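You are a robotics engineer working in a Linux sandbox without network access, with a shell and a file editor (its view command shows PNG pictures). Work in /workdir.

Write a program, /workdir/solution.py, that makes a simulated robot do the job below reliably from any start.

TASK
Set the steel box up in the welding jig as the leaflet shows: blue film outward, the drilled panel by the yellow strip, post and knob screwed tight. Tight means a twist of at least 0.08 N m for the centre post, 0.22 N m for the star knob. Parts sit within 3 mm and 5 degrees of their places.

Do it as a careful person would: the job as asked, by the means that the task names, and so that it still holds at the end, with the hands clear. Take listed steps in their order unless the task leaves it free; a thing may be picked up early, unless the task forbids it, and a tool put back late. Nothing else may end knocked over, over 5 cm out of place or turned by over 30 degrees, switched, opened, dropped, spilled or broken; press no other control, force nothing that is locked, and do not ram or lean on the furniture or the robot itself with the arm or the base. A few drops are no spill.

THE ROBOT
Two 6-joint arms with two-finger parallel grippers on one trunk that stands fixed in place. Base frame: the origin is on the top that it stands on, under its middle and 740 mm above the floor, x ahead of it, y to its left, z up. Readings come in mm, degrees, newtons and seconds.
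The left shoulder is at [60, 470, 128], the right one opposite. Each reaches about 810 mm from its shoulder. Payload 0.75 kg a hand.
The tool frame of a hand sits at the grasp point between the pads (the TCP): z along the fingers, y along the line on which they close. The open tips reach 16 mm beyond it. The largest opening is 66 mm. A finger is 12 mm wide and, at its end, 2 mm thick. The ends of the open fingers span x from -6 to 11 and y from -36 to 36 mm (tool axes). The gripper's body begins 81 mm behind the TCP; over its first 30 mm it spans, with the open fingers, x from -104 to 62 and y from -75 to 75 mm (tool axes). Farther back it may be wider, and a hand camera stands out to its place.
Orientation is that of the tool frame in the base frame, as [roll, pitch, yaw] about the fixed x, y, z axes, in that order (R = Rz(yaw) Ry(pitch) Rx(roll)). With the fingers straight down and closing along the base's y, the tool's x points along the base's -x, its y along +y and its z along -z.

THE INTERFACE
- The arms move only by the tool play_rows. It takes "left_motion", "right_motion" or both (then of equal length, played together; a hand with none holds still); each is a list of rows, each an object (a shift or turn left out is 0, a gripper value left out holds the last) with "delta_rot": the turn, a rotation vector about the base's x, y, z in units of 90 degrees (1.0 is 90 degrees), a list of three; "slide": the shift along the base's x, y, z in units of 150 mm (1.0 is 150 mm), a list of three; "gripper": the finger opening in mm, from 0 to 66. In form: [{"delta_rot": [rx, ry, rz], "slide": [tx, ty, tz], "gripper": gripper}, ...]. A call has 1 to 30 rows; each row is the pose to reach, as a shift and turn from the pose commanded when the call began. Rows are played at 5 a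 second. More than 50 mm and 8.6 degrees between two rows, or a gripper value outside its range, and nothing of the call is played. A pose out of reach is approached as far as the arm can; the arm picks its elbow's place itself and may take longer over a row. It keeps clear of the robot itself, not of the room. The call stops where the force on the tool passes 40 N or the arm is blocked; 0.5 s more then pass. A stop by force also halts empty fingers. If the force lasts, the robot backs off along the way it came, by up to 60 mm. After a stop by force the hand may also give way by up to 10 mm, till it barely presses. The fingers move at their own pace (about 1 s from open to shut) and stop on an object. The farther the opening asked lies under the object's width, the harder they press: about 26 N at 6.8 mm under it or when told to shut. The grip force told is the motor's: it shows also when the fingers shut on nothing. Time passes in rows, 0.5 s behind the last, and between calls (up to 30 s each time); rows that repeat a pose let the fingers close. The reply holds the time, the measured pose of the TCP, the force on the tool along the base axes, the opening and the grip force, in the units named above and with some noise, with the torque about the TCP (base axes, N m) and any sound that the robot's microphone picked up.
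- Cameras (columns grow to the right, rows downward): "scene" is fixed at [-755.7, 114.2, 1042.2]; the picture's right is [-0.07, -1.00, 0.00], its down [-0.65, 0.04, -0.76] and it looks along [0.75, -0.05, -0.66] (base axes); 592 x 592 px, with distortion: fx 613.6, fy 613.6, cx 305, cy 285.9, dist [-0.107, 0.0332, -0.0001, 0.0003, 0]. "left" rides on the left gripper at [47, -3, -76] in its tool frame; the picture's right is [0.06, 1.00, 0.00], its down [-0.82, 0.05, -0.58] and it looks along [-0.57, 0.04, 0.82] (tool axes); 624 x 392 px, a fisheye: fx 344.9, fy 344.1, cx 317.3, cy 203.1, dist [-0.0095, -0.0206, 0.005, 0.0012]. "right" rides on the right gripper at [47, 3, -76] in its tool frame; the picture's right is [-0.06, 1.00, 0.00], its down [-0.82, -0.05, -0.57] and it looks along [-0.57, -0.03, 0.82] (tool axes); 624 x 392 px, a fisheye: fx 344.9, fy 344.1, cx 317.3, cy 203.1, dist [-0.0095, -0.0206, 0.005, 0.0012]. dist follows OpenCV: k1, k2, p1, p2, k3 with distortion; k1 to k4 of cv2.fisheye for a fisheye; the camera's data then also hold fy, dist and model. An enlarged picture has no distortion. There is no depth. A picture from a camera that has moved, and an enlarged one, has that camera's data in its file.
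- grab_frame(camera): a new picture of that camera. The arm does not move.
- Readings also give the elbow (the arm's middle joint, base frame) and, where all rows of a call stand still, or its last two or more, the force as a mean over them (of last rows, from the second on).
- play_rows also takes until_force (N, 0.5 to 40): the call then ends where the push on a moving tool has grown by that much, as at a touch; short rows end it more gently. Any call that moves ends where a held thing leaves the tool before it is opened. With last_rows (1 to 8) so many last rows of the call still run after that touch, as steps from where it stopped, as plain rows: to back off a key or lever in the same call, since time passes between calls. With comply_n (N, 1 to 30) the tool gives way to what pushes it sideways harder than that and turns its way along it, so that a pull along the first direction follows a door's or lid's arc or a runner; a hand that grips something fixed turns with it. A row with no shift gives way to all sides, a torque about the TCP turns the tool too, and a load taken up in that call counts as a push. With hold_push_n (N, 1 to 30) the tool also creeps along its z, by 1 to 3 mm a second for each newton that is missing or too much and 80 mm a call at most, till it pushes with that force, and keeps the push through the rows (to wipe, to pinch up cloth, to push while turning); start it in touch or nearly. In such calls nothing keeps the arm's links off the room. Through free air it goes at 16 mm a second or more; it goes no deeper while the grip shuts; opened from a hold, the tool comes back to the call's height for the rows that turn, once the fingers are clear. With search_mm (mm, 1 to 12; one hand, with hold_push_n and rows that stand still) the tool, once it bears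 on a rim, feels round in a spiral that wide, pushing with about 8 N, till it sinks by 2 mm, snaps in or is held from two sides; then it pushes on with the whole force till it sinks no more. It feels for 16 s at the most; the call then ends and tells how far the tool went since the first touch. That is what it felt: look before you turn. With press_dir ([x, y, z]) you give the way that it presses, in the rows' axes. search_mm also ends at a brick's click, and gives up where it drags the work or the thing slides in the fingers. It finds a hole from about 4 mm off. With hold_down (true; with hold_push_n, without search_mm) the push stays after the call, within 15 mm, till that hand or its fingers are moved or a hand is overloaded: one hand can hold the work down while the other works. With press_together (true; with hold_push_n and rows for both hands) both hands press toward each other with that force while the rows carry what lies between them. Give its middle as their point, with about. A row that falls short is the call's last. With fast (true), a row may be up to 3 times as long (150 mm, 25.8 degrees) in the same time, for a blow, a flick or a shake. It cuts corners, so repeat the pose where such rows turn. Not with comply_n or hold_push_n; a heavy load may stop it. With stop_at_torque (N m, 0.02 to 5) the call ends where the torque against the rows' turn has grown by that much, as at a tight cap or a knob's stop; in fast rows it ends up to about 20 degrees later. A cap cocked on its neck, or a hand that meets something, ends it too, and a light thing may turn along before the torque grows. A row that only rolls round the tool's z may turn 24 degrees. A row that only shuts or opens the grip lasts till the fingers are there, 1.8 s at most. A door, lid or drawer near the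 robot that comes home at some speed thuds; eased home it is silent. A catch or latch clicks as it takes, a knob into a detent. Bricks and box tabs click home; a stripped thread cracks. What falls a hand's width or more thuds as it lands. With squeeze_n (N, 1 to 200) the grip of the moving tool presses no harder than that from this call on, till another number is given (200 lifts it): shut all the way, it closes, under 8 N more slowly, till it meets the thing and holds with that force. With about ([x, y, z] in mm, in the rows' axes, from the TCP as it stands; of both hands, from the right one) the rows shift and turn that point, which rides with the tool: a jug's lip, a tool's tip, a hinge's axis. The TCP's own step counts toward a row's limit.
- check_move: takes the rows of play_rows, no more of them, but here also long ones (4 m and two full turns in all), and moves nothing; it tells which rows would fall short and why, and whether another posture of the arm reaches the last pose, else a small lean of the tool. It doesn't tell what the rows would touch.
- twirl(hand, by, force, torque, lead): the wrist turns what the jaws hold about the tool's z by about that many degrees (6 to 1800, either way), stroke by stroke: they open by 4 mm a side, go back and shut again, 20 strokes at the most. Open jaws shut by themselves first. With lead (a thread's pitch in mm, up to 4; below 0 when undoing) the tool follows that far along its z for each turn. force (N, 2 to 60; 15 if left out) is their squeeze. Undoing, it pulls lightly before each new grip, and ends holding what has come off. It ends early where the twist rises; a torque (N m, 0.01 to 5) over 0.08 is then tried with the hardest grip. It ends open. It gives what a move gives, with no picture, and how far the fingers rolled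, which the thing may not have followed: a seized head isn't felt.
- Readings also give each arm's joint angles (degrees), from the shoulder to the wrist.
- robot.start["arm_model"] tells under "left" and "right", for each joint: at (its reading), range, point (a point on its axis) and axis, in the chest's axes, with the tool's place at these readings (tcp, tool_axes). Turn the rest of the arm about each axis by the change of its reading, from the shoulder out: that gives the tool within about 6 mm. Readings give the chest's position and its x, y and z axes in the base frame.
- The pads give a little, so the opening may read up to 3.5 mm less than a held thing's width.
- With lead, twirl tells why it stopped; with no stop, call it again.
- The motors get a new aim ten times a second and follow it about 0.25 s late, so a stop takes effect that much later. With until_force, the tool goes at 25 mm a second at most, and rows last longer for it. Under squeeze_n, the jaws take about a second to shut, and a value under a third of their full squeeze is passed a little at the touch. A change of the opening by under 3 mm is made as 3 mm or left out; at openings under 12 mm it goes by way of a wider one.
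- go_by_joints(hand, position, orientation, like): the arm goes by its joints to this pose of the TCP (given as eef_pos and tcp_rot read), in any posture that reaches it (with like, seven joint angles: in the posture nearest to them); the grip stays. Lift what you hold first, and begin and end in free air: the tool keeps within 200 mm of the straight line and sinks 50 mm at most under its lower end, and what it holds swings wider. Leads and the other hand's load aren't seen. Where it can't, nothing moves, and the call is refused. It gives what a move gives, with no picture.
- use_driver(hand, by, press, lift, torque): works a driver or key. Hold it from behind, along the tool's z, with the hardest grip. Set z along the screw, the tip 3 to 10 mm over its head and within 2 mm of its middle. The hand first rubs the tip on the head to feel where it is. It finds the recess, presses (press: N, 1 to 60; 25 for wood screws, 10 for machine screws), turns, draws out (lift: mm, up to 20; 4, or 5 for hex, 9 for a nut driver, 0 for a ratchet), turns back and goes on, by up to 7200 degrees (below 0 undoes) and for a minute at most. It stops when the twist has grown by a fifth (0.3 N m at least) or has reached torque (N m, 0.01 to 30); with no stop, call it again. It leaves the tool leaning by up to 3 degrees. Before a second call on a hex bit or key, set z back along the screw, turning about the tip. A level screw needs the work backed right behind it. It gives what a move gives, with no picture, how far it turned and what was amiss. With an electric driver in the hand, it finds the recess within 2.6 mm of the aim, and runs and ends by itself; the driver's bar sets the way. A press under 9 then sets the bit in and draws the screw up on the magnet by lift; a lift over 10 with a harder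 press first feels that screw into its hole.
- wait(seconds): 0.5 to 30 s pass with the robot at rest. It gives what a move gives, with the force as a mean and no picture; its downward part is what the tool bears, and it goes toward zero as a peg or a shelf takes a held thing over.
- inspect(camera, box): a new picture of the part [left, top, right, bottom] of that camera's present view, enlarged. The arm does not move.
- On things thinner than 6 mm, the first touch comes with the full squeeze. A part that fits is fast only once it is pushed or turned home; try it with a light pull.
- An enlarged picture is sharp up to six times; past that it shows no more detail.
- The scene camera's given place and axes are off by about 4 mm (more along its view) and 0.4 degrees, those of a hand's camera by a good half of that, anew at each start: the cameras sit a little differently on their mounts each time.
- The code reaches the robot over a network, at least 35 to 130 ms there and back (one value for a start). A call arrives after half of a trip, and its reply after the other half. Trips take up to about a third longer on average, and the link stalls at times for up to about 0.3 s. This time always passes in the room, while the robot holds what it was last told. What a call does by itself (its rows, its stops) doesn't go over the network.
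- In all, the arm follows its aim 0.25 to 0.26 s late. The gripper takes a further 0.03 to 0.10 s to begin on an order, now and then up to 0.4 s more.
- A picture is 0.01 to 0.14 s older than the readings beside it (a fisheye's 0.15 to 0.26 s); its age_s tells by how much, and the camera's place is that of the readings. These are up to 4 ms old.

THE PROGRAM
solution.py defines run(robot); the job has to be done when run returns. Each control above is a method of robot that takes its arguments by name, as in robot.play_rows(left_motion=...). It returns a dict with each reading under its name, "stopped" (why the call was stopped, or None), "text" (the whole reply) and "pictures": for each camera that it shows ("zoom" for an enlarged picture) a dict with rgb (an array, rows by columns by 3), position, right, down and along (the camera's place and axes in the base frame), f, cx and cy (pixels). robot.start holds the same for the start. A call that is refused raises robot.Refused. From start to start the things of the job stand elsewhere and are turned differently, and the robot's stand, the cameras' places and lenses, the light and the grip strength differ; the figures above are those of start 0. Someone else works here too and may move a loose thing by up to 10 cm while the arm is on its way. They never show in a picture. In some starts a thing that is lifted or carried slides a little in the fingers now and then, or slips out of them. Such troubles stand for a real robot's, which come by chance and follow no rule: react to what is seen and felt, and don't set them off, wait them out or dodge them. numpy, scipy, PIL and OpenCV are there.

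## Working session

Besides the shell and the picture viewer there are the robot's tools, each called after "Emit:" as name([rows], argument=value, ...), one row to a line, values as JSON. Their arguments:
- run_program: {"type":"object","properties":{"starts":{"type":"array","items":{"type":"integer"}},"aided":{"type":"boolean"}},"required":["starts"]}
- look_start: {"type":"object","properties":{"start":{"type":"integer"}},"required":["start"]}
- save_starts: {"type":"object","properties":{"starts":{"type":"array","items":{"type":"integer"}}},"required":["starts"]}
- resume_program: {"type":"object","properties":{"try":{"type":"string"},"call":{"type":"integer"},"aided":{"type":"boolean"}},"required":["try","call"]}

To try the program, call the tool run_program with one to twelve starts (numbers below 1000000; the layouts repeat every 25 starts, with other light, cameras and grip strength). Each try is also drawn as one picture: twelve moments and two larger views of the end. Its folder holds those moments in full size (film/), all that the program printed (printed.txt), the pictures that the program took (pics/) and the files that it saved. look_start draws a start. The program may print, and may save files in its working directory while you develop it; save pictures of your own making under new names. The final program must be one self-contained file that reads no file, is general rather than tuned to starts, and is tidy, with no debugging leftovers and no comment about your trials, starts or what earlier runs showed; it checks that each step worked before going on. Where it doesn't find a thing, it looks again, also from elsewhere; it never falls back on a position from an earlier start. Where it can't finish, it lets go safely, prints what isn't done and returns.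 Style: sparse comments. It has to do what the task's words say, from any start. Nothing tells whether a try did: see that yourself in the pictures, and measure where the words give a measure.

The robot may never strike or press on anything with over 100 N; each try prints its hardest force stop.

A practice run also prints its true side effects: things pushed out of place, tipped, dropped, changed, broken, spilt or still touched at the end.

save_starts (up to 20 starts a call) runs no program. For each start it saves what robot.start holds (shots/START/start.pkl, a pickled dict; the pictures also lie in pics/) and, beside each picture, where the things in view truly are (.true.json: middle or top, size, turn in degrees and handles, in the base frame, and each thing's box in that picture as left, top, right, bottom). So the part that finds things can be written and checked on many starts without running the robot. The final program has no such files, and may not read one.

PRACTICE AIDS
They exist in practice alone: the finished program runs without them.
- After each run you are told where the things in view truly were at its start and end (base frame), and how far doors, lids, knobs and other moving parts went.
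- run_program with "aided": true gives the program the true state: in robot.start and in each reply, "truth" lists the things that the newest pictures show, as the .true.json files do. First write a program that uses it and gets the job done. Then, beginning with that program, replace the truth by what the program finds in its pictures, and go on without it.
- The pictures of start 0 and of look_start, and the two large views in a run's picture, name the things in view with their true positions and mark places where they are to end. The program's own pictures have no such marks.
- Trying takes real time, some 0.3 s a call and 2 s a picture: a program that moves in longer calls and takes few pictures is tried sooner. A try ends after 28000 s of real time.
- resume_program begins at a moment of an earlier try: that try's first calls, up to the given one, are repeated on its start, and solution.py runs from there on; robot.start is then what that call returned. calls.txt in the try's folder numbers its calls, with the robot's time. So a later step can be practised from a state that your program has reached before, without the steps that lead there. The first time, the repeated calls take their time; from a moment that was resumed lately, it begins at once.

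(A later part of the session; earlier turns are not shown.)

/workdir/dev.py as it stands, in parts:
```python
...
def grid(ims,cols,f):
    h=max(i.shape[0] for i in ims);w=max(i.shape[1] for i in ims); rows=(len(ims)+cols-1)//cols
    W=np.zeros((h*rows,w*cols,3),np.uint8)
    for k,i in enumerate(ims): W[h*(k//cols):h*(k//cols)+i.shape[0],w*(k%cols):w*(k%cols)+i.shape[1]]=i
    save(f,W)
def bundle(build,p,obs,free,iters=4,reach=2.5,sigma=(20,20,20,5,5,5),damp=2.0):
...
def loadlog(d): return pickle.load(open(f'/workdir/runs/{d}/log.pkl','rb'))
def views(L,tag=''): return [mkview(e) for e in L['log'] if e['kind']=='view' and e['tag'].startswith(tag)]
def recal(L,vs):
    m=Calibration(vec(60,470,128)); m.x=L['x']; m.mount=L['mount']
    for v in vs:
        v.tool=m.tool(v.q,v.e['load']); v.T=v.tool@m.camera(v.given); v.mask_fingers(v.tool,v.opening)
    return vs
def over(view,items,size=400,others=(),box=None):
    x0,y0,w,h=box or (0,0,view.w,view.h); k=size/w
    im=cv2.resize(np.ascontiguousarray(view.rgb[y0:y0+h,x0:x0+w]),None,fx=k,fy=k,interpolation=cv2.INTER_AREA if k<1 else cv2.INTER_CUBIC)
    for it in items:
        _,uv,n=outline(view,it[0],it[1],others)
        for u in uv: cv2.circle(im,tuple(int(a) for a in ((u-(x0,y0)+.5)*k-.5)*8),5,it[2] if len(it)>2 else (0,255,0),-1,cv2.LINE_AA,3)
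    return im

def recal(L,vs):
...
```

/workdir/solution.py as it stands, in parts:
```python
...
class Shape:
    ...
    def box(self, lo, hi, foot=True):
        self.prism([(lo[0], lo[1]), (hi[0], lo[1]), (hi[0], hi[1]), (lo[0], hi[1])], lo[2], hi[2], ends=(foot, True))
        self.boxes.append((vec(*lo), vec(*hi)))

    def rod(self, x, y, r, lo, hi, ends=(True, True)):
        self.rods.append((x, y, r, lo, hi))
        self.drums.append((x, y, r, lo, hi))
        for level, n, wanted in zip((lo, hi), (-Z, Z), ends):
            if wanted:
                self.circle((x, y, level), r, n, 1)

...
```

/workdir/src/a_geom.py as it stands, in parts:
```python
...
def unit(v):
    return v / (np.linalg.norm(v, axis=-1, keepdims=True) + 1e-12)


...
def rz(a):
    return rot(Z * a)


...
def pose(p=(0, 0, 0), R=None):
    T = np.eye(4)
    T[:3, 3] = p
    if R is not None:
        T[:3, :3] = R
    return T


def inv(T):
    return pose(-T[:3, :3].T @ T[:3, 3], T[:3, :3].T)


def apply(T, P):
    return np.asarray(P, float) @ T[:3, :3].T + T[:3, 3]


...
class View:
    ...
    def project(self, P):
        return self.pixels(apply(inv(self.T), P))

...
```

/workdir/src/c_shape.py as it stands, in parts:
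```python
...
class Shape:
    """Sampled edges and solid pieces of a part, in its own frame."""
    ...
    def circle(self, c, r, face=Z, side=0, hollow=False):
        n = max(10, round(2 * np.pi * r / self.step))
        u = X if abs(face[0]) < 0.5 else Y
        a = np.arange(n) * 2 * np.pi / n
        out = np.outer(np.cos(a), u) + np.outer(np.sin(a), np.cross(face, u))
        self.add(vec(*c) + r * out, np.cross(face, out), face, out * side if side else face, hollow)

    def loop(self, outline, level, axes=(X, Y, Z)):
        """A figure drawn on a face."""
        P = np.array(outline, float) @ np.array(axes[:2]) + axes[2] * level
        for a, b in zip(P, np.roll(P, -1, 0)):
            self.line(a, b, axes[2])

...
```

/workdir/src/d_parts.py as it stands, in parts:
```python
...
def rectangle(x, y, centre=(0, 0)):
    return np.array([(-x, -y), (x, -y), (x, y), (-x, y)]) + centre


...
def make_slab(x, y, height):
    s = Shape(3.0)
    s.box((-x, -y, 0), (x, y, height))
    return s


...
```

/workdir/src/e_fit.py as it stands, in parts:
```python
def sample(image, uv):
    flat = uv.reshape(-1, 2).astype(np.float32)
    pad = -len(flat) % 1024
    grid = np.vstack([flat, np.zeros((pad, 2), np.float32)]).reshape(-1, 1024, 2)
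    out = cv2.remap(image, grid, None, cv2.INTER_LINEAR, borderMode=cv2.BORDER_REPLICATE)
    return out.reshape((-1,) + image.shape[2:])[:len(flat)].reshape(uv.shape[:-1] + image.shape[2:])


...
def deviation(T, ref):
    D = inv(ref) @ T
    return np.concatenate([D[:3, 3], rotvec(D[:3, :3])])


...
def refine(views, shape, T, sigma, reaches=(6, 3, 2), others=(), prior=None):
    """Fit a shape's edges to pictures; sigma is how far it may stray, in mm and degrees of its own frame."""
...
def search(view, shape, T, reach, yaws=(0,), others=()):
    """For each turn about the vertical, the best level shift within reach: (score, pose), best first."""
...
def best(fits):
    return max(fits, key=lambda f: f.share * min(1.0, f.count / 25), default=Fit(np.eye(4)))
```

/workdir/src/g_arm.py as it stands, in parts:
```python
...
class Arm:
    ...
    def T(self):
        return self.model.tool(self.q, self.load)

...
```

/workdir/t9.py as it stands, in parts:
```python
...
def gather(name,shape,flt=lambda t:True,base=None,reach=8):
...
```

```bash
cd /workdir && cat src/i_world.py src/j_job.py src/z_dev.py build.py exp_lib.py exp1.py dev.py
```

```text
def loft(sections, step):
    """Points on the skin of a body given as rectangles (z, x0, x1, y0, y1), with its first end."""
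    points = []
    for a, b in zip(sections, sections[1:]):
        for z, x0, x1, y0, y1 in np.linspace(a, b, 1 + math.ceil(abs(a[0] - b[0]) / step)):
            x, y = np.meshgrid(np.linspace(x0, x1, 1 + math.ceil((x1 - x0) / step)),
                               np.linspace(y0, y1, 1 + math.ceil((y1 - y0) / step)))
            skin = np.ones(x.shape, bool)
            skin[1:-1, 1:-1] = not points
            points.append(np.stack([x[skin], y[skin], 0 * x[skin] + z], 1))
    return np.vstack(points)


def with_radius(P, r):
    return np.hstack([P, np.full((len(P), 1), r)])


FINGER = np.vstack([loft([(16, -3, 7.2, 0, 2), (-2, -9, 13, 1.5, 10)], 4.5),
                    loft([(-7, -11, 15, 2, 12.5), (-38, -22, 26, 4, 27), (-66, -20, 22, 5, 27)], 9)])
PALM = np.vstack([loft([(-73, -27, 27, -78, 78), (-105, -30, 30, -78, 78)], 10),
                  loft([(-115, -30, 30, -30, 30), (-170, -35, 35, -35, 35)], 18),
                  loft([(-81, -104, -55, -24, 24), (-135, -104, -55, -24, 24)], 12),
                  loft([(-105, -45, -35, -15, 15), (-135, -45, -35, -15, 15)], 10),
                  loft([(-71, 48, 55, -12, 9), (-83, 39, 63, -12, 9), (-98, 30, 52, -12, 9)], 7)])
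NIMBLE = 5.0


def hand_points(opening):
    """Balls that make up the hand; the fingers may come nearer to things than the rest."""
    finger = FINGER + Y * opening / 2
    return np.vstack([with_radius(np.vstack([finger, finger * (1, -1, 1)]), -NIMBLE), with_radius(PALM, 0)])


class Thing:
    def __init__(self, kind, shape, T=None):
        self.kind, self.shape, self.T = kind, shape, T


class World:
    """What the arm has to keep clear of."""

    def __init__(self, arm):
        self.arm = arm
        self.things = []
        trunk, x, y = Shape(), *arm.shoulder[:2]
        trunk.drums += [(0, 0, 50, 0, 110), (0, 0, 28, 0, 1100)]
        foot = Shape()
        foot.drums += [(x, y, 105, 0, 25), (x, y, 62, 0, 150)]
        self.trunk, self.foot = Thing("trunk", trunk, np.eye(4)), Thing("foot", foot, np.eye(4))

    def obstacles(self, *skip):
        return Obstacles([t for t in self.things + [self.trunk] if t.T is not None and t not in skip], self.foot)

    def screens(self, *skip):
        return [(t.shape, t.T) for t in self.things + [self.trunk] if t.T is not None and t not in skip]


class Obstacles:
    def __init__(self, things, foot):
        frames, halves, rounds = [], [], []
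        for thing in things + [foot]:
            for T, half, is_round in thing.shape.solids():
                frames.append(thing.T @ T)
                halves.append(half)
                rounds.append(is_round)
        frames = np.array(frames)
        self.R, self.centre, self.half, self.round = frames[:, :3, :3], frames[:, :3, 3], np.array(halves), np.array(rounds)
        self.extent = (np.abs(self.R) @ self.half[..., None])[..., 0]
        self.foreign = np.arange(len(frames)) < len(frames) - len(foot.shape.drums)

    def distance(self, balls, table=True, among=True, limit=40.0):
        """The least gap between the balls and anything else, up to a limit."""
        P, r = balls[:, :3], balls[:, 3]
        least = min(limit, float((P[:, 2] - r).min())) if table else limit
        reach = self.extent + limit + r.max()
        near = ((self.centre - reach < P.max(0)) & (self.centre + reach > P.min(0))).all(1) & among
        for k in np.flatnonzero(near):
            close = (np.abs(P - self.centre[k]) < reach[k]).all(1)
            if close.any():
                Q = np.abs((P[close] - self.centre[k]) @ self.R[k])
                if self.round[k]:
                    Q = np.stack([np.hypot(Q[:, 0], Q[:, 1]), 0 * Q[:, 0], Q[:, 2]], 1)
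                Q -= self.half[k]
                d = np.linalg.norm(np.maximum(Q, 0), axis=1) + np.minimum(Q.max(1), 0)
                least = min(least, float((d - r[close]).min()))
        return least

    def around(self, T, balls, **options):
        return self.distance(np.hstack([apply(T, balls[:, :3]), balls[:, 3:]]), **options)

    def around_arm(self, q, shoulder):
        points = chain(q, shoulder)[0]
        links = [with_radius(np.linspace(points[1], points[2], 9)[2:], 42),
                 with_radius(np.linspace(points[2], points[3], 9), 48)]
        return self.distance(np.vstack(links), among=self.foreign)


def raised(T, height, shoulder):
    """The pose at least so high, drawn in where the arm is too short for it."""
    T = shifted(T, Z * max(0.0, height - T[2, 3]))
    w = T[:3, 3] - HAND * T[:3, 2] - shoulder
    room = math.sqrt(max(585 ** 2 - w[2] ** 2, 0))
    return shifted(T, -unit(w * (1, 1, 0)) * max(0.0, norm(w[:2]) - room))


def route(arm, obstacles, start, end, balls, margin=14.0):
    """Corners in joint space of a free way between two postures, or None."""
    def clearance(q):
        return min(obstacles.around(arm.model.tool(q, arm.load), balls), obstacles.around_arm(q, arm.shoulder))

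    def passable(a, b):
        n = math.ceil(max(np.abs(b - a) * (0.55, 0.55, 0.45, 0.25, 0.25, 0.15)))
        spans = [(s, 1 - s) for s in np.random.default_rng(0).permutation(np.linspace(0, 1, n + 2)[1:-1])]
        ends = [min(margin, clearance(q) - 1) for q in (a, b)]
        return all(clearance(a + (b - a) * s) >= min(margin, ends[0] + 3 * n * s, ends[1] + 3 * n * t) for s, t in spans)

    def over(q, height):
        return backward(raised(forward(q, arm.shoulder), height, arm.shoulder), arm.shoulder, q)

    def hub(q, height):
        middle = backward(pose(arm.shoulder * (1, 1, 0) + (320, 0, height), downward(0)), arm.shoulder)
        return vec(q[0], *middle[1:5], q[5])

    ways = [[]]
    for height in (130, 170, 210, 260, 330):
        a, b = over(start, height), over(end, height)
        ways += [[b], [a], [a, b]]
    for height in (210, 330):
        a, b = over(start, height), over(end, height)
        ways += [[a, hub(start, height), b], [a, hub(end, height), b], [a, hub(start, height), hub(end, height), b],
                 [hub(start, height), hub(end, height)]]
    for way in ways:
        corners = [start] + way + [end]
        if all(slack(q) > 1 and (min(norm(q - start), norm(q - end)) < 0.01 or clearance(q) >= margin) for q in way):
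            if all(passable(a, b) for a, b in zip(corners, corners[1:]) if norm(a - b) > 0.01):
                return corners[1:]
    return None


def aimed(point, distance, R, given):
    """The tool's pose with these axes at which a point shows clear of the fingers."""
    sight = R @ rot(Y * -15) @ Z
    return pose(point - distance * sight - R @ given[:3, 3], R)


class Cell:
    """The arm with its knowledge of the table."""

    HIGH = 305.0

    def __init__(self, robot):
        self.robot = robot
        self.arm = Arm(robot, "left")
        self.world = World(self.arm)
        self.jig = Thing("jig", make_jig())
        self.world.things.append(self.jig)
        self.held, self.in_hand = None, None

    def balls(self, opening=None):
        return hand_points(self.arm.opening if opening is None else opening)

    def go(self, T, grip=None):
        arm = self.arm
        way = route(arm, self.world.obstacles(self.held), arm.q, arm.joints(T), self.balls(grip))
        if way is None:
            raise Trouble("no free way")
        arm.sweep(way, grip)

    def park_other_arm(self):
        other = Arm(self.robot, "right")
        if abs(other.q[0]) > 20:
            w = (other.read[:3, 3] - other.shoulder) * (1, 1, 0)
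            q = backward(shifted(other.read, unit(w) * min(0, 380 - norm(w)) + Z * (330 - other.read[2, 3])),
                         other.shoulder)
            other.sweep([q, q * (0, 1, 1, 1, 1, 0)])

    def overhead(self, point, yaw, lean=0.0, toward=0.0):
        """The pose above everything from which a point of the table shows; None where the arm cannot take it."""
        arm = self.arm
        R = downward(yaw, lean, toward)
        T = aimed(point, 0, R, arm.lens.given)
        sight = R @ rot(Y * -15) @ Z
        T = shifted(T, sight * (self.HIGH - T[2, 3]) / sight[2])
        if slack(arm.model.joints(T, 0)) > 3 and self.world.obstacles().around(T, self.balls()) > 20:
            return T
        return None

    def survey_view(self, bearing, distance):
        point = self.arm.shoulder * (1, 1, 0) + rz(bearing) @ X * distance
        for lean in (0, 10, 20, 30, 40):
            for side in (0, -30, -60, 180) if lean else (0,):
                T = self.overhead(point, bearing + side % -180, lean, bearing + side)
                if T is not None:
                    self.go(T)
                    return self.arm.look()
        return None

    def sight_jig(self, view, reach):
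        """Fit the jig in a picture and learn from it how the hand truly stands."""
        arm, jig = self.arm, self.jig
        others = self.world.screens(jig)
        starts = [jig.T]
        if reach > 6:
            tries = []
            for yaw in np.arange(-(reach // 12), reach // 12 + 1) * 2.0:
                T = turned(jig.T, rz(yaw))
                score, start, end = best_shift(view, jig.shape, T, reach, others, 2.7)
                tries.append((score, swing(view, T, start, end)))
            starts = [T for _, T in sorted(tries, key=lambda t: -t[0])[:2]]
        fit = best(refine([view], jig.shape, T, LOOSE, (6, 6, 4, 3, 2) if reach > 6 else (reach, 3, 2), others)
                   for T in starts)
        if fit.share < 0.68 or fit.count < 150:
            return None
        arm.model.learn(view.q, arm.load, view, fit)
        jig.T = arm.model.jig()
        return fit

    def get_bearings(self):
        arm = self.arm
        self.park_other_arm()
        arm.fix_aim()
        arm.look()
        arm.sweep([arm.joints(raised(arm.T, self.HIGH, arm.shoulder))], 66)
        fit = find_jig(View(self.robot.grab_frame(camera="scene")["pictures"]["scene"]), self.jig.shape)
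        self.jig.T = arm.model.origin = pose((*fit.T[:2, 3], FEET), rz(heading(fit.T[:3, 0])))
        centre = self.jig.T[:3, 3]
        out = heading(centre - arm.shoulder)
        views = []
        for k, (yaw, lean, toward) in enumerate(((0, 0, 0), (80, 0, 0), (160, 15, 0), (90, 20, 90), (0, 20, -60),
                                                 (-80, 15, 0), (-160, 0, 0), (-90, 20, -90), (0, 20, 0))):
            T = self.overhead(centre, out + yaw, lean, out + toward)
            if T is None:
                print('skip', k)
                continue
            self.go(T)
            view = arm.look()
            if not views:
                arm.grip(35)
                close = arm.look(apply(arm.T, Z * 16), 40)
                tips = find_fingertips(close, arm.opening)
                arm.model.mount -= deviation(tips.T, close.tool)[:3]
                arm.grip(66)
                view = arm.look()
            views.append(view)
            fit = self.sight_jig(view, 60 if len(arm.model.sights) < 3 else 24)
            if fit is None:
                print('no jig', k)
        return views


import pickle, time, traceback
LOG = []
np.set_printoptions(precision=2, suppress=True, linewidth=200)
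_look, _note = Arm.look, Arm.note
TAG = ['']
def _look2(self, *a, **k):
    v = _look(self, *a, **k)
    LOG.append(dict(kind='view', tag=TAG[0], rgb=cv2.imencode('.png', v.rgb)[1], T=v.T, f=v.f, c=v.c, dist=v.dist, fisheye=v.fisheye, q=v.q, tool=v.tool,
                    given=v.given, opening=self.opening, t=self.reply['t'], load=self.load))
    return v
def _note2(self, r):
    _note(self, r)
    if self.side == 'left':
        LOG.append(dict(kind='move', tag=TAG[0], t=r['t'], q=self.q, goal=getattr(self, 'goal', None), way=getattr(self, 'way', None), bias=getattr(self, 'bias', None),
                        T=self.T, F=r.get('left_mean force', r['left_force']), M=r['left_moment'], opening=self.opening, grip=r['left_grip_force'], stopped=r['stopped'], text=r['text']))
_send = Arm.send
def _send2(self, *a, **k):
    r = _send(self, *a, **k)
    if self.side == 'left' and LOG[-1]['kind'] == 'move': LOG[-1]['aim'] = self.aim; LOG[-1]['rows'] = len(a[0])
    return r
Arm.look, Arm.note, Arm.send = _look2, _note2, _send2
def dump(**k):
    pickle.dump(dict(log=LOG, **k), open('log.pkl', 'wb'))
import sys,glob
fs=sorted(glob.glob('/workdir/src/[a-y]_*.py'))
if len(sys.argv)>1: fs+=['/workdir/src/z_dev.py']+[f for f in sys.argv[1:] if f!='dev']
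open('/workdir/solution.py','w').write(''.join(open(f).read() for f in fs))
compile(open('/workdir/solution.py').read(),'solution.py','exec')

def truth_world(c, robot):
    TR = {}
    def collect(r):
        for t in r.get('truth', []):
            for k in [k for k in TR if k[0] == t['name'] and (t['name'] not in ('slotted block', 'short side panel') or norm(vec(*k[1]) - t['centre']) < 30)]: del TR[k]
            TR[(t['name'], tuple(t['centre']))] = t
    collect(robot.start); collect(robot.grab_frame(camera='scene'))
    return TR, collect
def fill_world(c, TR):
    shapes = {'slotted block': make_block(), 'centre post': make_post(), 'purge ring': make_disc(21, 9, 14), 'thrust washer': make_disc(15, 5, 10), 'star knob': make_disc(21, 5, 28),
              'top cover': make_cover(), 'short side panel': make_panel(50), 'long side panel': make_panel(75), 'drilled side panel': make_panel(75), 'panel rack': make_slab(90, 40, 28),
              'peg board': make_slab(100, 32, 12), 'leaflet': make_leaflet()}
    for t in TR.values():
        th = Thing(t['name'], shapes[t['name']], pose((*t['centre'][:2], t['foot_top_z'][0]), rz(t['yaw']))); th.t = t
        c.world.things.append(th)

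def run(robot):
    c = Cell(robot); arm = c.arm; TR = {}; errs = []
    try:
        TR, collect = truth_world(c, robot)
        TAG[0] = 'calib'; c.get_bearings()
        TAG[0] = 'survey'
        for az, r in ((0, 400), (5, 640), (-20, 640), (-45, 520), (-68, 400), (-72, 620), (-95, 560), (-95, 300)):
            v = c.survey_view(az, r)
            if v is None: print('no survey', az, r); continue
            collect(robot.grab_frame(camera='left'))
            f = c.sight_jig(v, 6)
        fill_world(c, TR)
        seen = set()
        for th in sorted(c.world.things[1:], key=lambda t: heading(t.T[:3, 3] - arm.shoulder)) * CLOSE:
            if th.kind in ('leaflet',) or (th.kind in seen and th.kind != 'slotted block'): continue
            seen.add(th.kind)
            p = vec(*th.t['centre']); az = heading(p - arm.shoulder); size = max(th.t['size']) * 0.62; n = 0
            for yaw, lean in ((0, 0), (100, 0), (0, 25), (180, 30), (0, 45), (-60, 25), (180, 45), (0, 55)):
                T = aimed(p, 135 + size * .7, downward(az + yaw, lean, az), arm.lens.given)
                q = arm.model.joints(T, 0); ob = c.world.obstacles()
                if slack(q) < 3 or ob.around(T, c.balls()) < 18 or ob.around_arm(q, arm.shoulder) < 15: continue
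                try: c.go(T)
                except Trouble as e: print(th.kind, e); continue
                TAG[0] = 'close ' + th.kind + ' %d %d' % tuple(p[:2])
                e0 = gap(arm.T, T); arm.settle(T); errs.append(e0 + gap(arm.T, T)); arm.look(); arm.look(p, size * 1.15); n += 1
                if n == (1 if th.kind in ('slotted block', 'peg board', 'long side panel') else 3): break
            if not n: print('unseen', th.kind)
        if errs: print('settle', np.median(errs, 0), np.max(errs, 0))
    except Exception: traceback.print_exc(file=__import__('sys').stdout)
    dump(truth=list(TR.values()), x=arm.model.x, mount=arm.model.mount, jig=c.jig.T)
CLOSE = 1
import glob,json,pickle,sys,os
from PIL import Image
for _f in sorted(glob.glob('/workdir/src/[a-y]_*.py')): exec(compile(open(_f).read(),_f,'exec'))
np.set_printoptions(precision=2,suppress=True,linewidth=200)
def loadpic(f):
    d=json.load(open(f.replace('.png','.json'))); d['rgb']=np.array(Image.open(f).convert('RGB')); return d
def save(f,im): Image.fromarray(im).save(f)
def draw(view,items,scale=1,others=()):
    im=cv2.resize(view.rgb,None,fx=scale,fy=scale,interpolation=cv2.INTER_CUBIC)
    cs,_=cv2.findContours((~view.free).astype(np.uint8),cv2.RETR_LIST,cv2.CHAIN_APPROX_SIMPLE)
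    cv2.drawContours(im,[(c*scale).astype(np.int32) for c in cs],-1,(0,120,255),1)
    for it in items:
        sh,T=it[:2]; col=it[2] if len(it)>2 else (0,255,0)
        _,uv,n=outline(view,sh,T,others)
        for u in uv:
            x,y=np.round((u+0.5)*scale-0.5).astype(int); im[max(y,0):y+1+(scale>1),max(x,0):x+1+(scale>1)]=col
    return im
def grid(ims,cols,f):
    h=max(i.shape[0] for i in ims);w=max(i.shape[1] for i in ims); rows=(len(ims)+cols-1)//cols
    W=np.zeros((h*rows,w*cols,3),np.uint8)
    for k,i in enumerate(ims): W[h*(k//cols):h*(k//cols)+i.shape[0],w*(k%cols):w*(k%cols)+i.shape[1]]=i
    save(f,W)
def bundle(build,p,obs,free,iters=4,reach=2.5,sigma=(20,20,20,5,5,5),damp=2.0):
    p=dict(p)
    for it in range(iters):
        sh=build(p); alt=[build({**p,k:p[k]+1e-3}) for k in free]
        H=np.eye(len(free))*damp; g=np.zeros(len(free)); shares=[]
        for o in obs:
            v,T=o[:2]; oth=o[2] if len(o)>2 else ()
            f=refine([v],sh,T,sigma,(3,2),oth); T=o[1]=f.T; shares.append(f.share)
            P,uv,n=outline(v,sh,T,oth)
            if len(P)<10: continue
            off,st=edge_offsets(v,uv,n,reach)
            w=np.clip((st-v.grain)/(3*v.grain),0,1)*np.maximum(1-(off/(reach*1.1))**2,0)**2; k=w.argmax(1); i=np.arange(len(P)); w=w[i,k]; off=off[i,k]
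            sl=np.stack([((v.project(apply(T,P+0.05*e))-uv)*n).sum(1)/0.05 for e in np.eye(3)],1); Jp=np.hstack([sl,np.cross(P,sl)*np.pi/180])
            cols=[]
            for a in alt:
                P2,uv2,_=outline(v,a,T,oth)
                if len(P2)!=len(P) or np.abs(P2-P).max()>0.05:
                    j=((P[:,None]-P2[None])**2).sum(2).argmin(1); ok=np.abs(P2[j]-P).max(1)<0.05
                    cols.append(((uv2[j]-uv)*n).sum(1)/1e-3*ok)
                else: cols.append(((uv2-uv)*n).sum(1)/1e-3)
            Jk=np.stack(cols,1); A=Jp.T@(Jp*w[:,None])+np.diag(1/np.square(sigma)); B=Jp.T@(Jk*w[:,None]); Ai=np.linalg.inv(A)
            H+=Jk.T@(Jk*w[:,None])-B.T@Ai@B; g+=Jk.T@(w*off)-B.T@Ai@(Jp.T@(w*off))
        d=np.linalg.solve(H,g)
        for k,x in zip(free,d): p[k]+=x
        print(it,round(np.mean(shares),3),{k:round(float(p[k]),2) for k in free})
    return p
def qof(r,side='left'):
    j=r[side+'_joint angles']; g=-1 if side=='left' else 1
    return vec(g*j[0],j[1]+CRANK,j[3]-CRANK,g*j[4],j[5],g*j[6])
def mkview(e):
    T=e['T']; v=View(dict(rgb=cv2.imdecode(e['rgb'],1),position=T[:3,3],right=T[:3,0],down=T[:3,1],along=T[:3,2],f=e['f'][0],fy=e['f'][1],cx=e['c'][0],cy=e['c'][1],dist=e['dist'],model='fisheye' if e['fisheye'] else ''))
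    v.q,v.tool,v.given,v.opening,v.tag,v.t,v.e=e['q'],e['tool'],e['given'],e['opening'],e['tag'],e['t'],e; v.mask_fingers(v.tool,v.opening); return v
def loadlog(d): return pickle.load(open(f'/workdir/runs/{d}/log.pkl','rb'))
def views(L,tag=''): return [mkview(e) for e in L['log'] if e['kind']=='view' and e['tag'].startswith(tag)]
def recal(L,vs):
    m=Calibration(vec(60,470,128)); m.x=L['x']; m.mount=L['mount']
    for v in vs:
        v.tool=m.tool(v.q,v.e['load']); v.T=v.tool@m.camera(v.given); v.mask_fingers(v.tool,v.opening)
    return vs
def over(view,items,size=400,others=(),box=None):
    x0,y0,w,h=box or (0,0,view.w,view.h); k=size/w
    im=cv2.resize(np.ascontiguousarray(view.rgb[y0:y0+h,x0:x0+w]),None,fx=k,fy=k,interpolation=cv2.INTER_AREA if k<1 else cv2.INTER_CUBIC)
    for it in items:
        _,uv,n=outline(view,it[0],it[1],others)
        for u in uv: cv2.circle(im,tuple(int(a) for a in ((u-(x0,y0)+.5)*k-.5)*8),5,it[2] if len(it)>2 else (0,255,0),-1,cv2.LINE_AA,3)
    return im

def recal(L,vs):
    if 'newx' not in L:
        m=Calibration(vec(60,470,128)); m.mount=L['mount']; m.origin=shifted(L['jig'],Z*(FEET-L['jig'][2,3])); m.x=L['x'].copy(); m.x[30:]=0
        if L['jig'][2,3]<1:
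            jig=make_jig()
            for v in views(L,'calib')[3:]+views(L,'survey'):
                f=refine([v],jig,L['jig'],LOOSE,(8,6,4,3,2))
                if f.share>.68 and f.count>150: m.learn(v.q,0,v,f)
        L['newx']=m
    m=L['newx']
    for v in vs:
        v.tool=m.tool(v.q,v.e['load']); v.T=v.tool@m.camera(v.given); v.mask_fingers(v.tool,v.opening)
    return vs
```

View /workdir/start0/pics/000_scene.png

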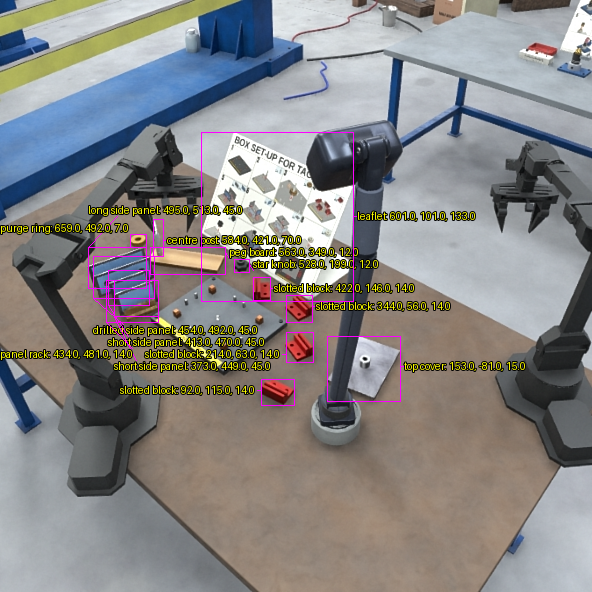

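```bash
cd /workdir && cat t9.py t10.py && ls runs | tail -30 && python3 -c "
import json
for t in json.load(open('shots/0/pics/000_scene.true.json')) if 0 else []: pass
import glob; f=glob.glob('shots/0/pics/*scene*.true.json')[0]; d=json.load(open(f)); d=d if isinstance(d,list) else list(d.values())[0]
for t in d: print(str(t)[:260])
"
```

```text
from dev import *
RUNS=('020_start0','020_start1','020_start16','010_start10')
def gather(name,shape,flt=lambda t:True,base=None,reach=8):
    obs=[]
    for d in RUNS:
        L=loadlog(d)
        for v in recal(L,views(L,'close '+name)):
            if v.h!=v.w: continue
            xy=vec(*map(float,v.tag.split()[-2:])); t=min((t for t in L['truth'] if t['name']==name),key=lambda t:norm(t['centre'][:2]-xy))
            if not flt(t): continue
            T=pose((*t['centre'][:2],t['foot_top_z'][0]),rz(t['yaw']))
            if t['tilt']>170: T=T@pose(Z*24,rot(X*180))
            yaws=base or (0,)
            f=best(refine([v],shape,U,(5,5,2,.4,.4,5),(8,5,3,2)) for _,U in search(v,shape,T,reach,yaws)[:3])
            print(d,name,round(f.share,2),f.count,deviation(f.T,T).round(1),t['tilt'])
            obs.append([v,f.T])
    return obs
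def show(obs,sh,n=6,size=520):
    grid([cv2.resize(draw(o[0],[(sh,o[1])]),(size,size),interpolation=cv2.INTER_AREA) if size!=624 else draw(o[0],[(sh,o[1])]) for o in obs[:n]],3,'/tmp/a.png')
if __name__=='__main__':
  def knob(p):
    s=Shape(1.2); a=np.radians(np.arange(0,360,4)); r=20-p['a1']*(1-np.cos(6*a))-p['a2']*(1-np.cos(12*a))
    s.prism(radial(r-p['f']),p['lo'],24-p['f']); s.walls.append((radial(r),p['lo']+1,23))
    s.rod(0,0,p['rb'],0,p['lo']-p['f'],(True,False)); s.circle((0,0,0),p['rh'],-Z)
    s.drums.append((0,0,15,11.5,23.2))
    for k in a[::15]: s.drums.append((15*math.cos(k),15*math.sin(k),4,11.5,23.2))
    return s
  p=dict(a1=2,a2=0.2,f=.4,lo=11,rb=9.5,rh=5.5)
  obs=gather('star knob',knob(p),lambda t:t['tilt'] in(0,180),range(0,60,6))
  p=bundle(knob,p,obs,list(p),6,reach=4,sigma=(9,9,3,.5,.5,5)); show(obs,knob(p))
from t9 import *
import t9
ims=[]
def keep(obs,sh,idx):
    for i in idx:
        if i<len(obs): ims.append(over(obs[i][0],[(sh,obs[i][1])],400))
def disc(R,H):
    def mk(p):
        s=Shape(1.2); s.rod(0,0,R,p['c'],p['h']-p['c']); s.circle((0,0,p['h']),p['ri']); s.circle((0,0,p['h']-p['d']),p['rb']); return s
    return mk
flat=lambda t:t['tilt']==0
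for name,R,p in (('purge ring',21,dict(c=0,h=14,ri=10,rb=9,d=1.2)),('thrust washer',15,dict(c=0,h=10,ri=6,rb=4.5,d=1.5))):
    mk=disc(R,0); obs=gather(name,mk(p),flat,reach=16); p=bundle(mk,p,obs,['h','ri','rb','d'],5,reach=6,sigma=(9,9,3,.5,.5,5),damp=.5); keep(obs,mk(p),(0,1,3,4))
def cover(p):
    s=Shape(2.5); s.box((-77,-55.5,p['z']-2),(77,55.5,p['z']))
    for y in (-55.5,55.5): s.line((-77,y,0),(77,y,0),Y*np.sign(y))
    s.step=1; s.rod(0,0,p['r'],p['z'],p['h']); s.circle((0,0,p['h']),p['ri']); return s
p=dict(z=8,r=12,h=30,ri=5.5); obs=gather('top cover',cover(p),reach=16); p=bundle(cover,p,obs,list(p),5,reach=5,sigma=(9,9,3,.5,.5,5),damp=.5); keep(obs,cover(p),(0,1,2))
grid(ims,4,'/tmp/a.png')
004_start1
005_start1
005_start2
005_start5
005_start7
006_start0
006_start9
007_start0
007_start1
007_start4
008_start0
009_start5
010_start0
010_start1
010_start10
010_start16
011_start0
011_start10
012_start0
013_start0
013_start10
014_start10
015_start10
016_start10
017_start10
018_start10
019_start10
020_start0
020_start1
020_start16Traceback (most recent call last):
  File "<string>", line 5, in <module>
    for t in d: print(str(t)[:260])
             ^
TypeError: 'float' object is not iterable
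```

```bash
cd /workdir && cat > t12.py <<'E'
from dev import *
ims=[]
for d,names in (('020_start0',('centre post','drilled side panel','short side panel','panel rack')),('020_start16',('centre post','drilled side panel','top cover'))):
    L=loadlog(d)
    for n in names:
        vs=[v for v in views(L,'close '+n) if v.h==v.w]
        for v in vs[1:3] if n!='panel rack' else vs[:2]: ims.append(cv2.resize(v.rgb,(320,320),interpolation=cv2.INTER_AREA))
grid(ims[:16],4,'/tmp/a.png')
for t in L['truth']: print({k:(np.round(v,1).tolist() if not isinstance(v,(str,dict)) else v) for k,v in t.items() if k in('name','centre','size','yaw','foot_top_z','tilt')})
E
python3 t12.py
```

```text
{'name': 'panel rack', 'centre': [461.0, 553.0, 14.0], 'size': [180.0, 80.0, 28.0], 'yaw': -127.0, 'tilt': 0, 'foot_top_z': [0.0, 28.0]}
{'name': 'peg board', 'centre': [558.0, 384.0, 12.0], 'size': [200.0, 64.0, 23.0], 'yaw': -126.0, 'tilt': 0, 'foot_top_z': [0.0, 23.0]}
{'name': 'leaflet', 'centre': [495.0, 44.0, 133.0], 'size': [420.0, 193.0, 265.0], 'yaw': -137.0, 'tilt': 0, 'foot_top_z': [0.0, 265.0]}
{'name': 'slotted block', 'centre': [36.0, 238.0, 14.0], 'size': [56.0, 41.0, 28.0], 'yaw': -102.0, 'tilt': 0, 'foot_top_z': [0.0, 28.0]}
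{'name': 'drilled side panel', 'centre': [475.0, 572.0, 45.0], 'size': [150.0, 2.0, 70.0], 'yaw': -37.0, 'tilt': 0, 'foot_top_z': [10.0, 80.0]}
{'name': 'slotted block', 'centre': [396.0, 188.0, 14.0], 'size': [56.0, 41.0, 28.0], 'yaw': 123.0, 'tilt': 0, 'foot_top_z': [0.0, 28.0]}
{'name': 'short side panel', 'centre': [447.0, 535.0, 45.0], 'size': [100.0, 2.0, 70.0], 'yaw': -37.0, 'tilt': 0, 'foot_top_z': [10.0, 80.0]}
{'name': 'slotted block', 'centre': [241.0, 81.0, 14.0], 'size': [56.0, 41.0, 28.0], 'yaw': 0.0, 'tilt': 0, 'foot_top_z': [0.0, 28.0]}
{'name': 'long side panel', 'centre': [502.0, 608.0, 45.0], 'size': [150.0, 2.0, 70.0], 'yaw': -37.0, 'tilt': 0, 'foot_top_z': [10.0, 80.0]}
{'name': 'slotted block', 'centre': [113.0, 161.0, 14.0], 'size': [56.0, 41.0, 28.0], 'yaw': 100.0, 'tilt': 0, 'foot_top_z': [0.0, 28.0]}
{'name': 'short side panel', 'centre': [420.0, 498.0, 45.0], 'size': [100.0, 2.0, 70.0], 'yaw': -37.0, 'tilt': 0, 'foot_top_z': [10.0, 80.0]}
{'name': 'purge ring', 'centre': [513.0, 271.0, 13.0], 'size': [42.0, 42.0, 14.0], 'yaw': 127.0, 'tilt': 19, 'foot_top_z': [-2.0, 29.0]}
{'name': 'top cover', 'centre': [166.0, -172.0, 15.0], 'size': [154.0, 111.0, 30.0], 'yaw': -67.0, 'tilt': 0, 'foot_top_z': [0.0, 30.0]}
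{'name': 'thrust washer', 'centre': [727.0, 433.0, 5.0], 'size': [30.0, 30.0, 10.0], 'yaw': -26.0, 'tilt': 0, 'foot_top_z': [0.0, 10.0]}
{'name': 'centre post', 'centre': [602.0, 445.0, 70.0], 'size': [16.0, 16.0, 116.0], 'yaw': -126.0, 'tilt': 0, 'foot_top_z': [12.0, 129.0]}
{'name': 'star knob', 'centre': [459.0, 313.0, 15.0], 'size': [40.0, 36.0, 24.0], 'yaw': 23.0, 'tilt': 7, 'foot_top_z': [0.0, 30.0]}
```

View /tmp/a.png

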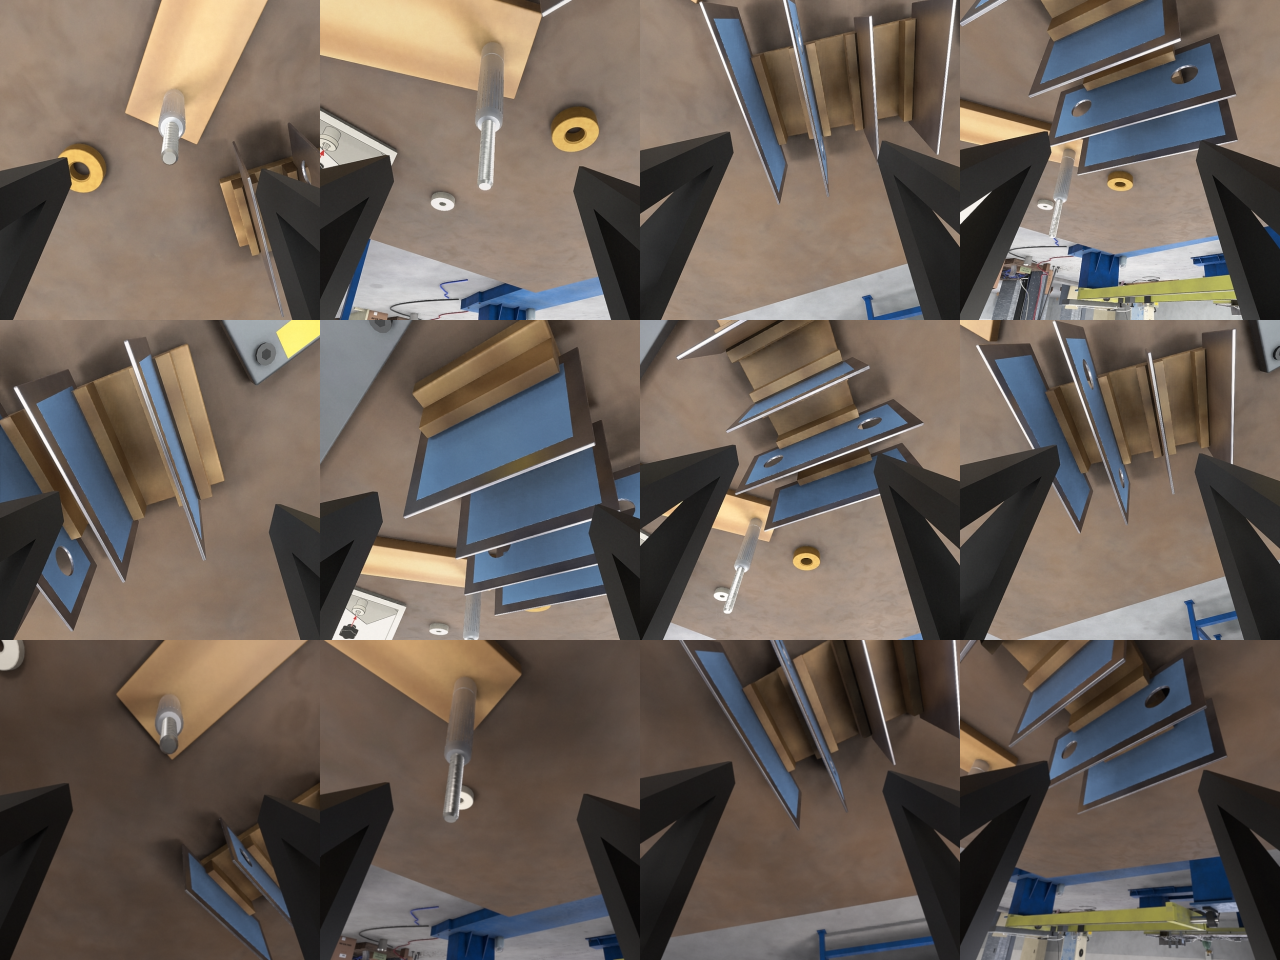

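```bash
cd /workdir && cat > t13.py <<'E'
from t9 import *
ims=[]
def keep(obs,sh,idx,size=320):
    for i in idx:
        if i<len(obs): ims.append(over(obs[i][0],[(sh,obs[i][1])],size,obs[i][2] if len(obs[i])>2 else ()))
def post(p):
    s=Shape(1.5); s.rod(0,0,p['r'],p['c0'],p['h']-p['c']); s.circle((0,0,p['h']),p['r']-p['c']); s.rod(0,0,p['rs'],p['h'],p['top']-p['ct'],(False,True)); s.circle((0,0,p['top']),p['rs']-p['ct']); return s
p=dict(r=8,c0=0.5,h=70,c=1,rs=4,top=116.5,ct=1)
obs=gather('centre post',post(p),reach=16); p=bundle(post,p,obs,['r','h','c','rs','top','ct'],5,reach=4,sigma=(9,9,1,.5,.5,5),damp=.5); keep(obs,post(p),range(8))
grid(ims,4,'/tmp/a.png')
E
python3 t13.py
```

```text
020_start0 centre post 0.87 213 [-2.2 -4.2  3.   0.2  0.2  1.1] 0
020_start0 centre post 0.85 210 [-1.  -4.3  2.6  0.1  0.2 -5.2] 0
020_start0 centre post 0.8 199 [-1.9 -4.4  2.2  0.2  0.2  3.3] 0
020_start1 centre post 0.83 207 [ 5.5 -2.5  1.7  0.   0.1  0. ] 0
020_start1 centre post 0.71 178 [ 1.5  1.1 -0.2 -0.1 -0.   2.6] 0
020_start1 centre post 0.82 204 [ 5.6 -2.4  2.   0.1  0.1  0.2] 0
020_start16 centre post 0.85 209 [11.9  7.9  2.1 -0.   0.2  0.9] 0
020_start16 centre post 0.82 137 [12.4  7.5 -0.4 -0.1  0.   0. ] 0
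020_start16 centre post 0.77 192 [11.5  7.7  2.1  0.1  0.2  3.8] 0
010_start10 centre post 0.74 184 [-5.1 11.8  0.5  0.1  0.2 -3.7] 0
010_start10 centre post 0.75 186 [-4.5 12.1  2.  -0.1 -0.1 -0.6] 0
010_start10 centre post 0.72 179 [-4.1 12.5  0.7  0.1  0.1 -4.6] 0
0 0.802 {'r': 8.01, 'h': 71.43, 'c': 1.35, 'rs': 3.95, 'top': 117.1, 'ct': 1.04}
1 0.836 {'r': 7.99, 'h': 72.09, 'c': 1.55, 'rs': 3.94, 'top': 117.27, 'ct': 1.03}
2 0.862 {'r': 7.99, 'h': 72.33, 'c': 1.59, 'rs': 3.95, 'top': 117.24, 'ct': 1.03}
3 0.872 {'r': 7.98, 'h': 72.51, 'c': 1.59, 'rs': 3.94, 'top': 117.22, 'ct': 1.03}
4 0.876 {'r': 7.97, 'h': 72.67, 'c': 1.58, 'rs': 3.94, 'top': 117.25, 'ct': 1.04}
```

View /tmp/a.png

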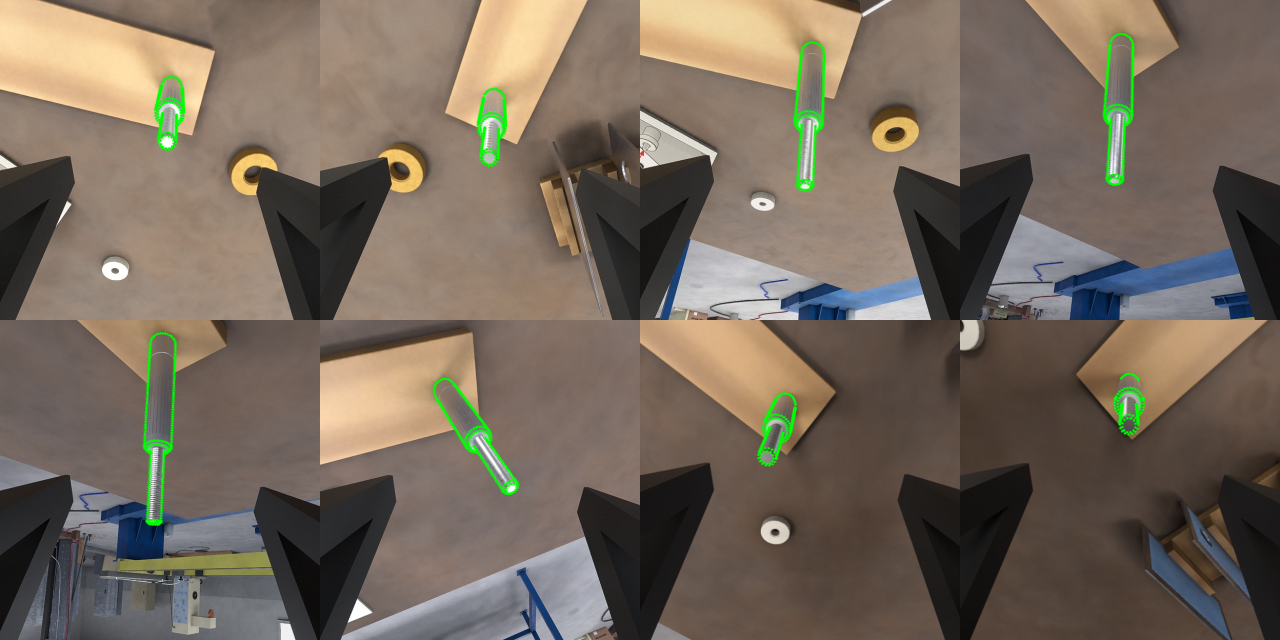

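```bash
cd /workdir && cat > t14.py <<'E'
from dev import *
RUNS=('020_start0','020_start1','020_start16','010_start10')
def panel(p,half,drilled):
    s=Shape(2.5); s.box((-half,-1,0),(half,1,70)); s.loop(rectangle((p['z1']-p['z0'])/2,half-p['m'],((p['z1']+p['z0'])/2,0)),1,(Z,X,Y))
    if drilled:
        s.step=1.2
        for k in 'ab': s.circle((p[k+'x'],1,p[k+'z']),p[k+'r'],Y)
    return s
p=dict(m=8,z0=8,z1=62,ax=-45,az=45,ar=7,bx=40,bz=42,br=10)
ims=[]; obs=[]
for d in RUNS:
    L=loadlog(d); tr=[t for t in L['truth'] if 'side panel' in t['name']]; rk=[t for t in L['truth'] if t['name']=='panel rack'][0]
    Ts=[pose((*t['centre'][:2],10),rz(t['yaw'])) for t in tr]
    Ts=[T if T[:3,1]@(L['jig'][:3,3]-T[:3,3])>0 else T@pose(R=rz(180)) for T in Ts]
    shs=[panel(p,t['size'][0]/2,'drilled' in t['name']) for t in tr]
    k=[i for i,t in enumerate(tr) if 'drilled' in t['name']][0]
    for v in recal(L,views(L,'close drilled')+views(L,'close panel rack')):
        if v.h!=v.w: continue
        rack=(make_slab(90,40,27),pose((*rk['centre'][:2],0),rz(rk['yaw'])))
        oth=[(s,T) for i,(s,T) in enumerate(zip(shs,Ts)) if i!=k]+[rack]
        f=best(refine([v],shs[k],U,(5,5,2,.4,.4,2),(8,5,3,2),oth) for _,U in search(v,shs[k],Ts[k],16,(-1,0,1),oth)[:2])
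        D=f.T@inv(Ts[k]); oth=[(s,D@T) for s,T in oth]
        if Ts[k][:3,1]@unit(v.T[:3,3]-Ts[k][:3,3])>0.3:
            obs.append([v,f.T,oth]); print(d,round(f.share,2),f.count,deviation(f.T,Ts[k]).round(1))
            # rectify
            xs,zs=np.meshgrid(np.arange(-85,85,.4),np.arange(80,-5,-.4)); uv=v.project(apply(f.T,np.stack([xs,0*xs+1,zs],-1))); im=sample(v.rgb,uv).copy()
            for x in range(-80,81,20): im[:6,int((x+85)/.4)]=(255,255,0)
            for z in range(0,80,10): im[int((80-z)/.4),:6]=(255,255,0)
            ims.append(im)
grid(ims[:9],3,'/tmp/a.png')
if __name__=='__main__' and len(sys.argv)>1:
    p.update(eval(sys.argv[1])); p=bundle(lambda p:panel(p,75,True),p,obs,list(p),5,reach=5,sigma=(9,9,2,.5,.5,2),damp=.3)
E
python3 t14.py
```

```text
020_start0 0.77 296 [ 3.7  1.8  1.5 -0.2 -0.1 -0.2]
020_start0 0.79 323 [ 3.3  1.6  1.3 -0.1 -0.1 -0.1]
020_start0 0.74 249 [ 3.6  1.7  1.5 -0.2 -0.  -0.3]
020_start1 0.77 327 [ 2.2  3.7  1.5 -0.2  0.2 -0.3]
020_start1 0.79 324 [ 2.8  4.3  1.1 -0.1  0.2 -0.5]
020_start16 0.77 300 [-8.   7.5  1.6 -0.3 -0.1 -1. ]
020_start16 0.74 286 [-8.6  7.5  1.5 -0.3  0.2 -1. ]
010_start10 0.77 292 [-9.9 -3.2  1.4 -0.2 -0.  -1.3]
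010_start10 0.76 288 [-10.5  -3.5   0.8  -0.    0.1  -1.6]
```

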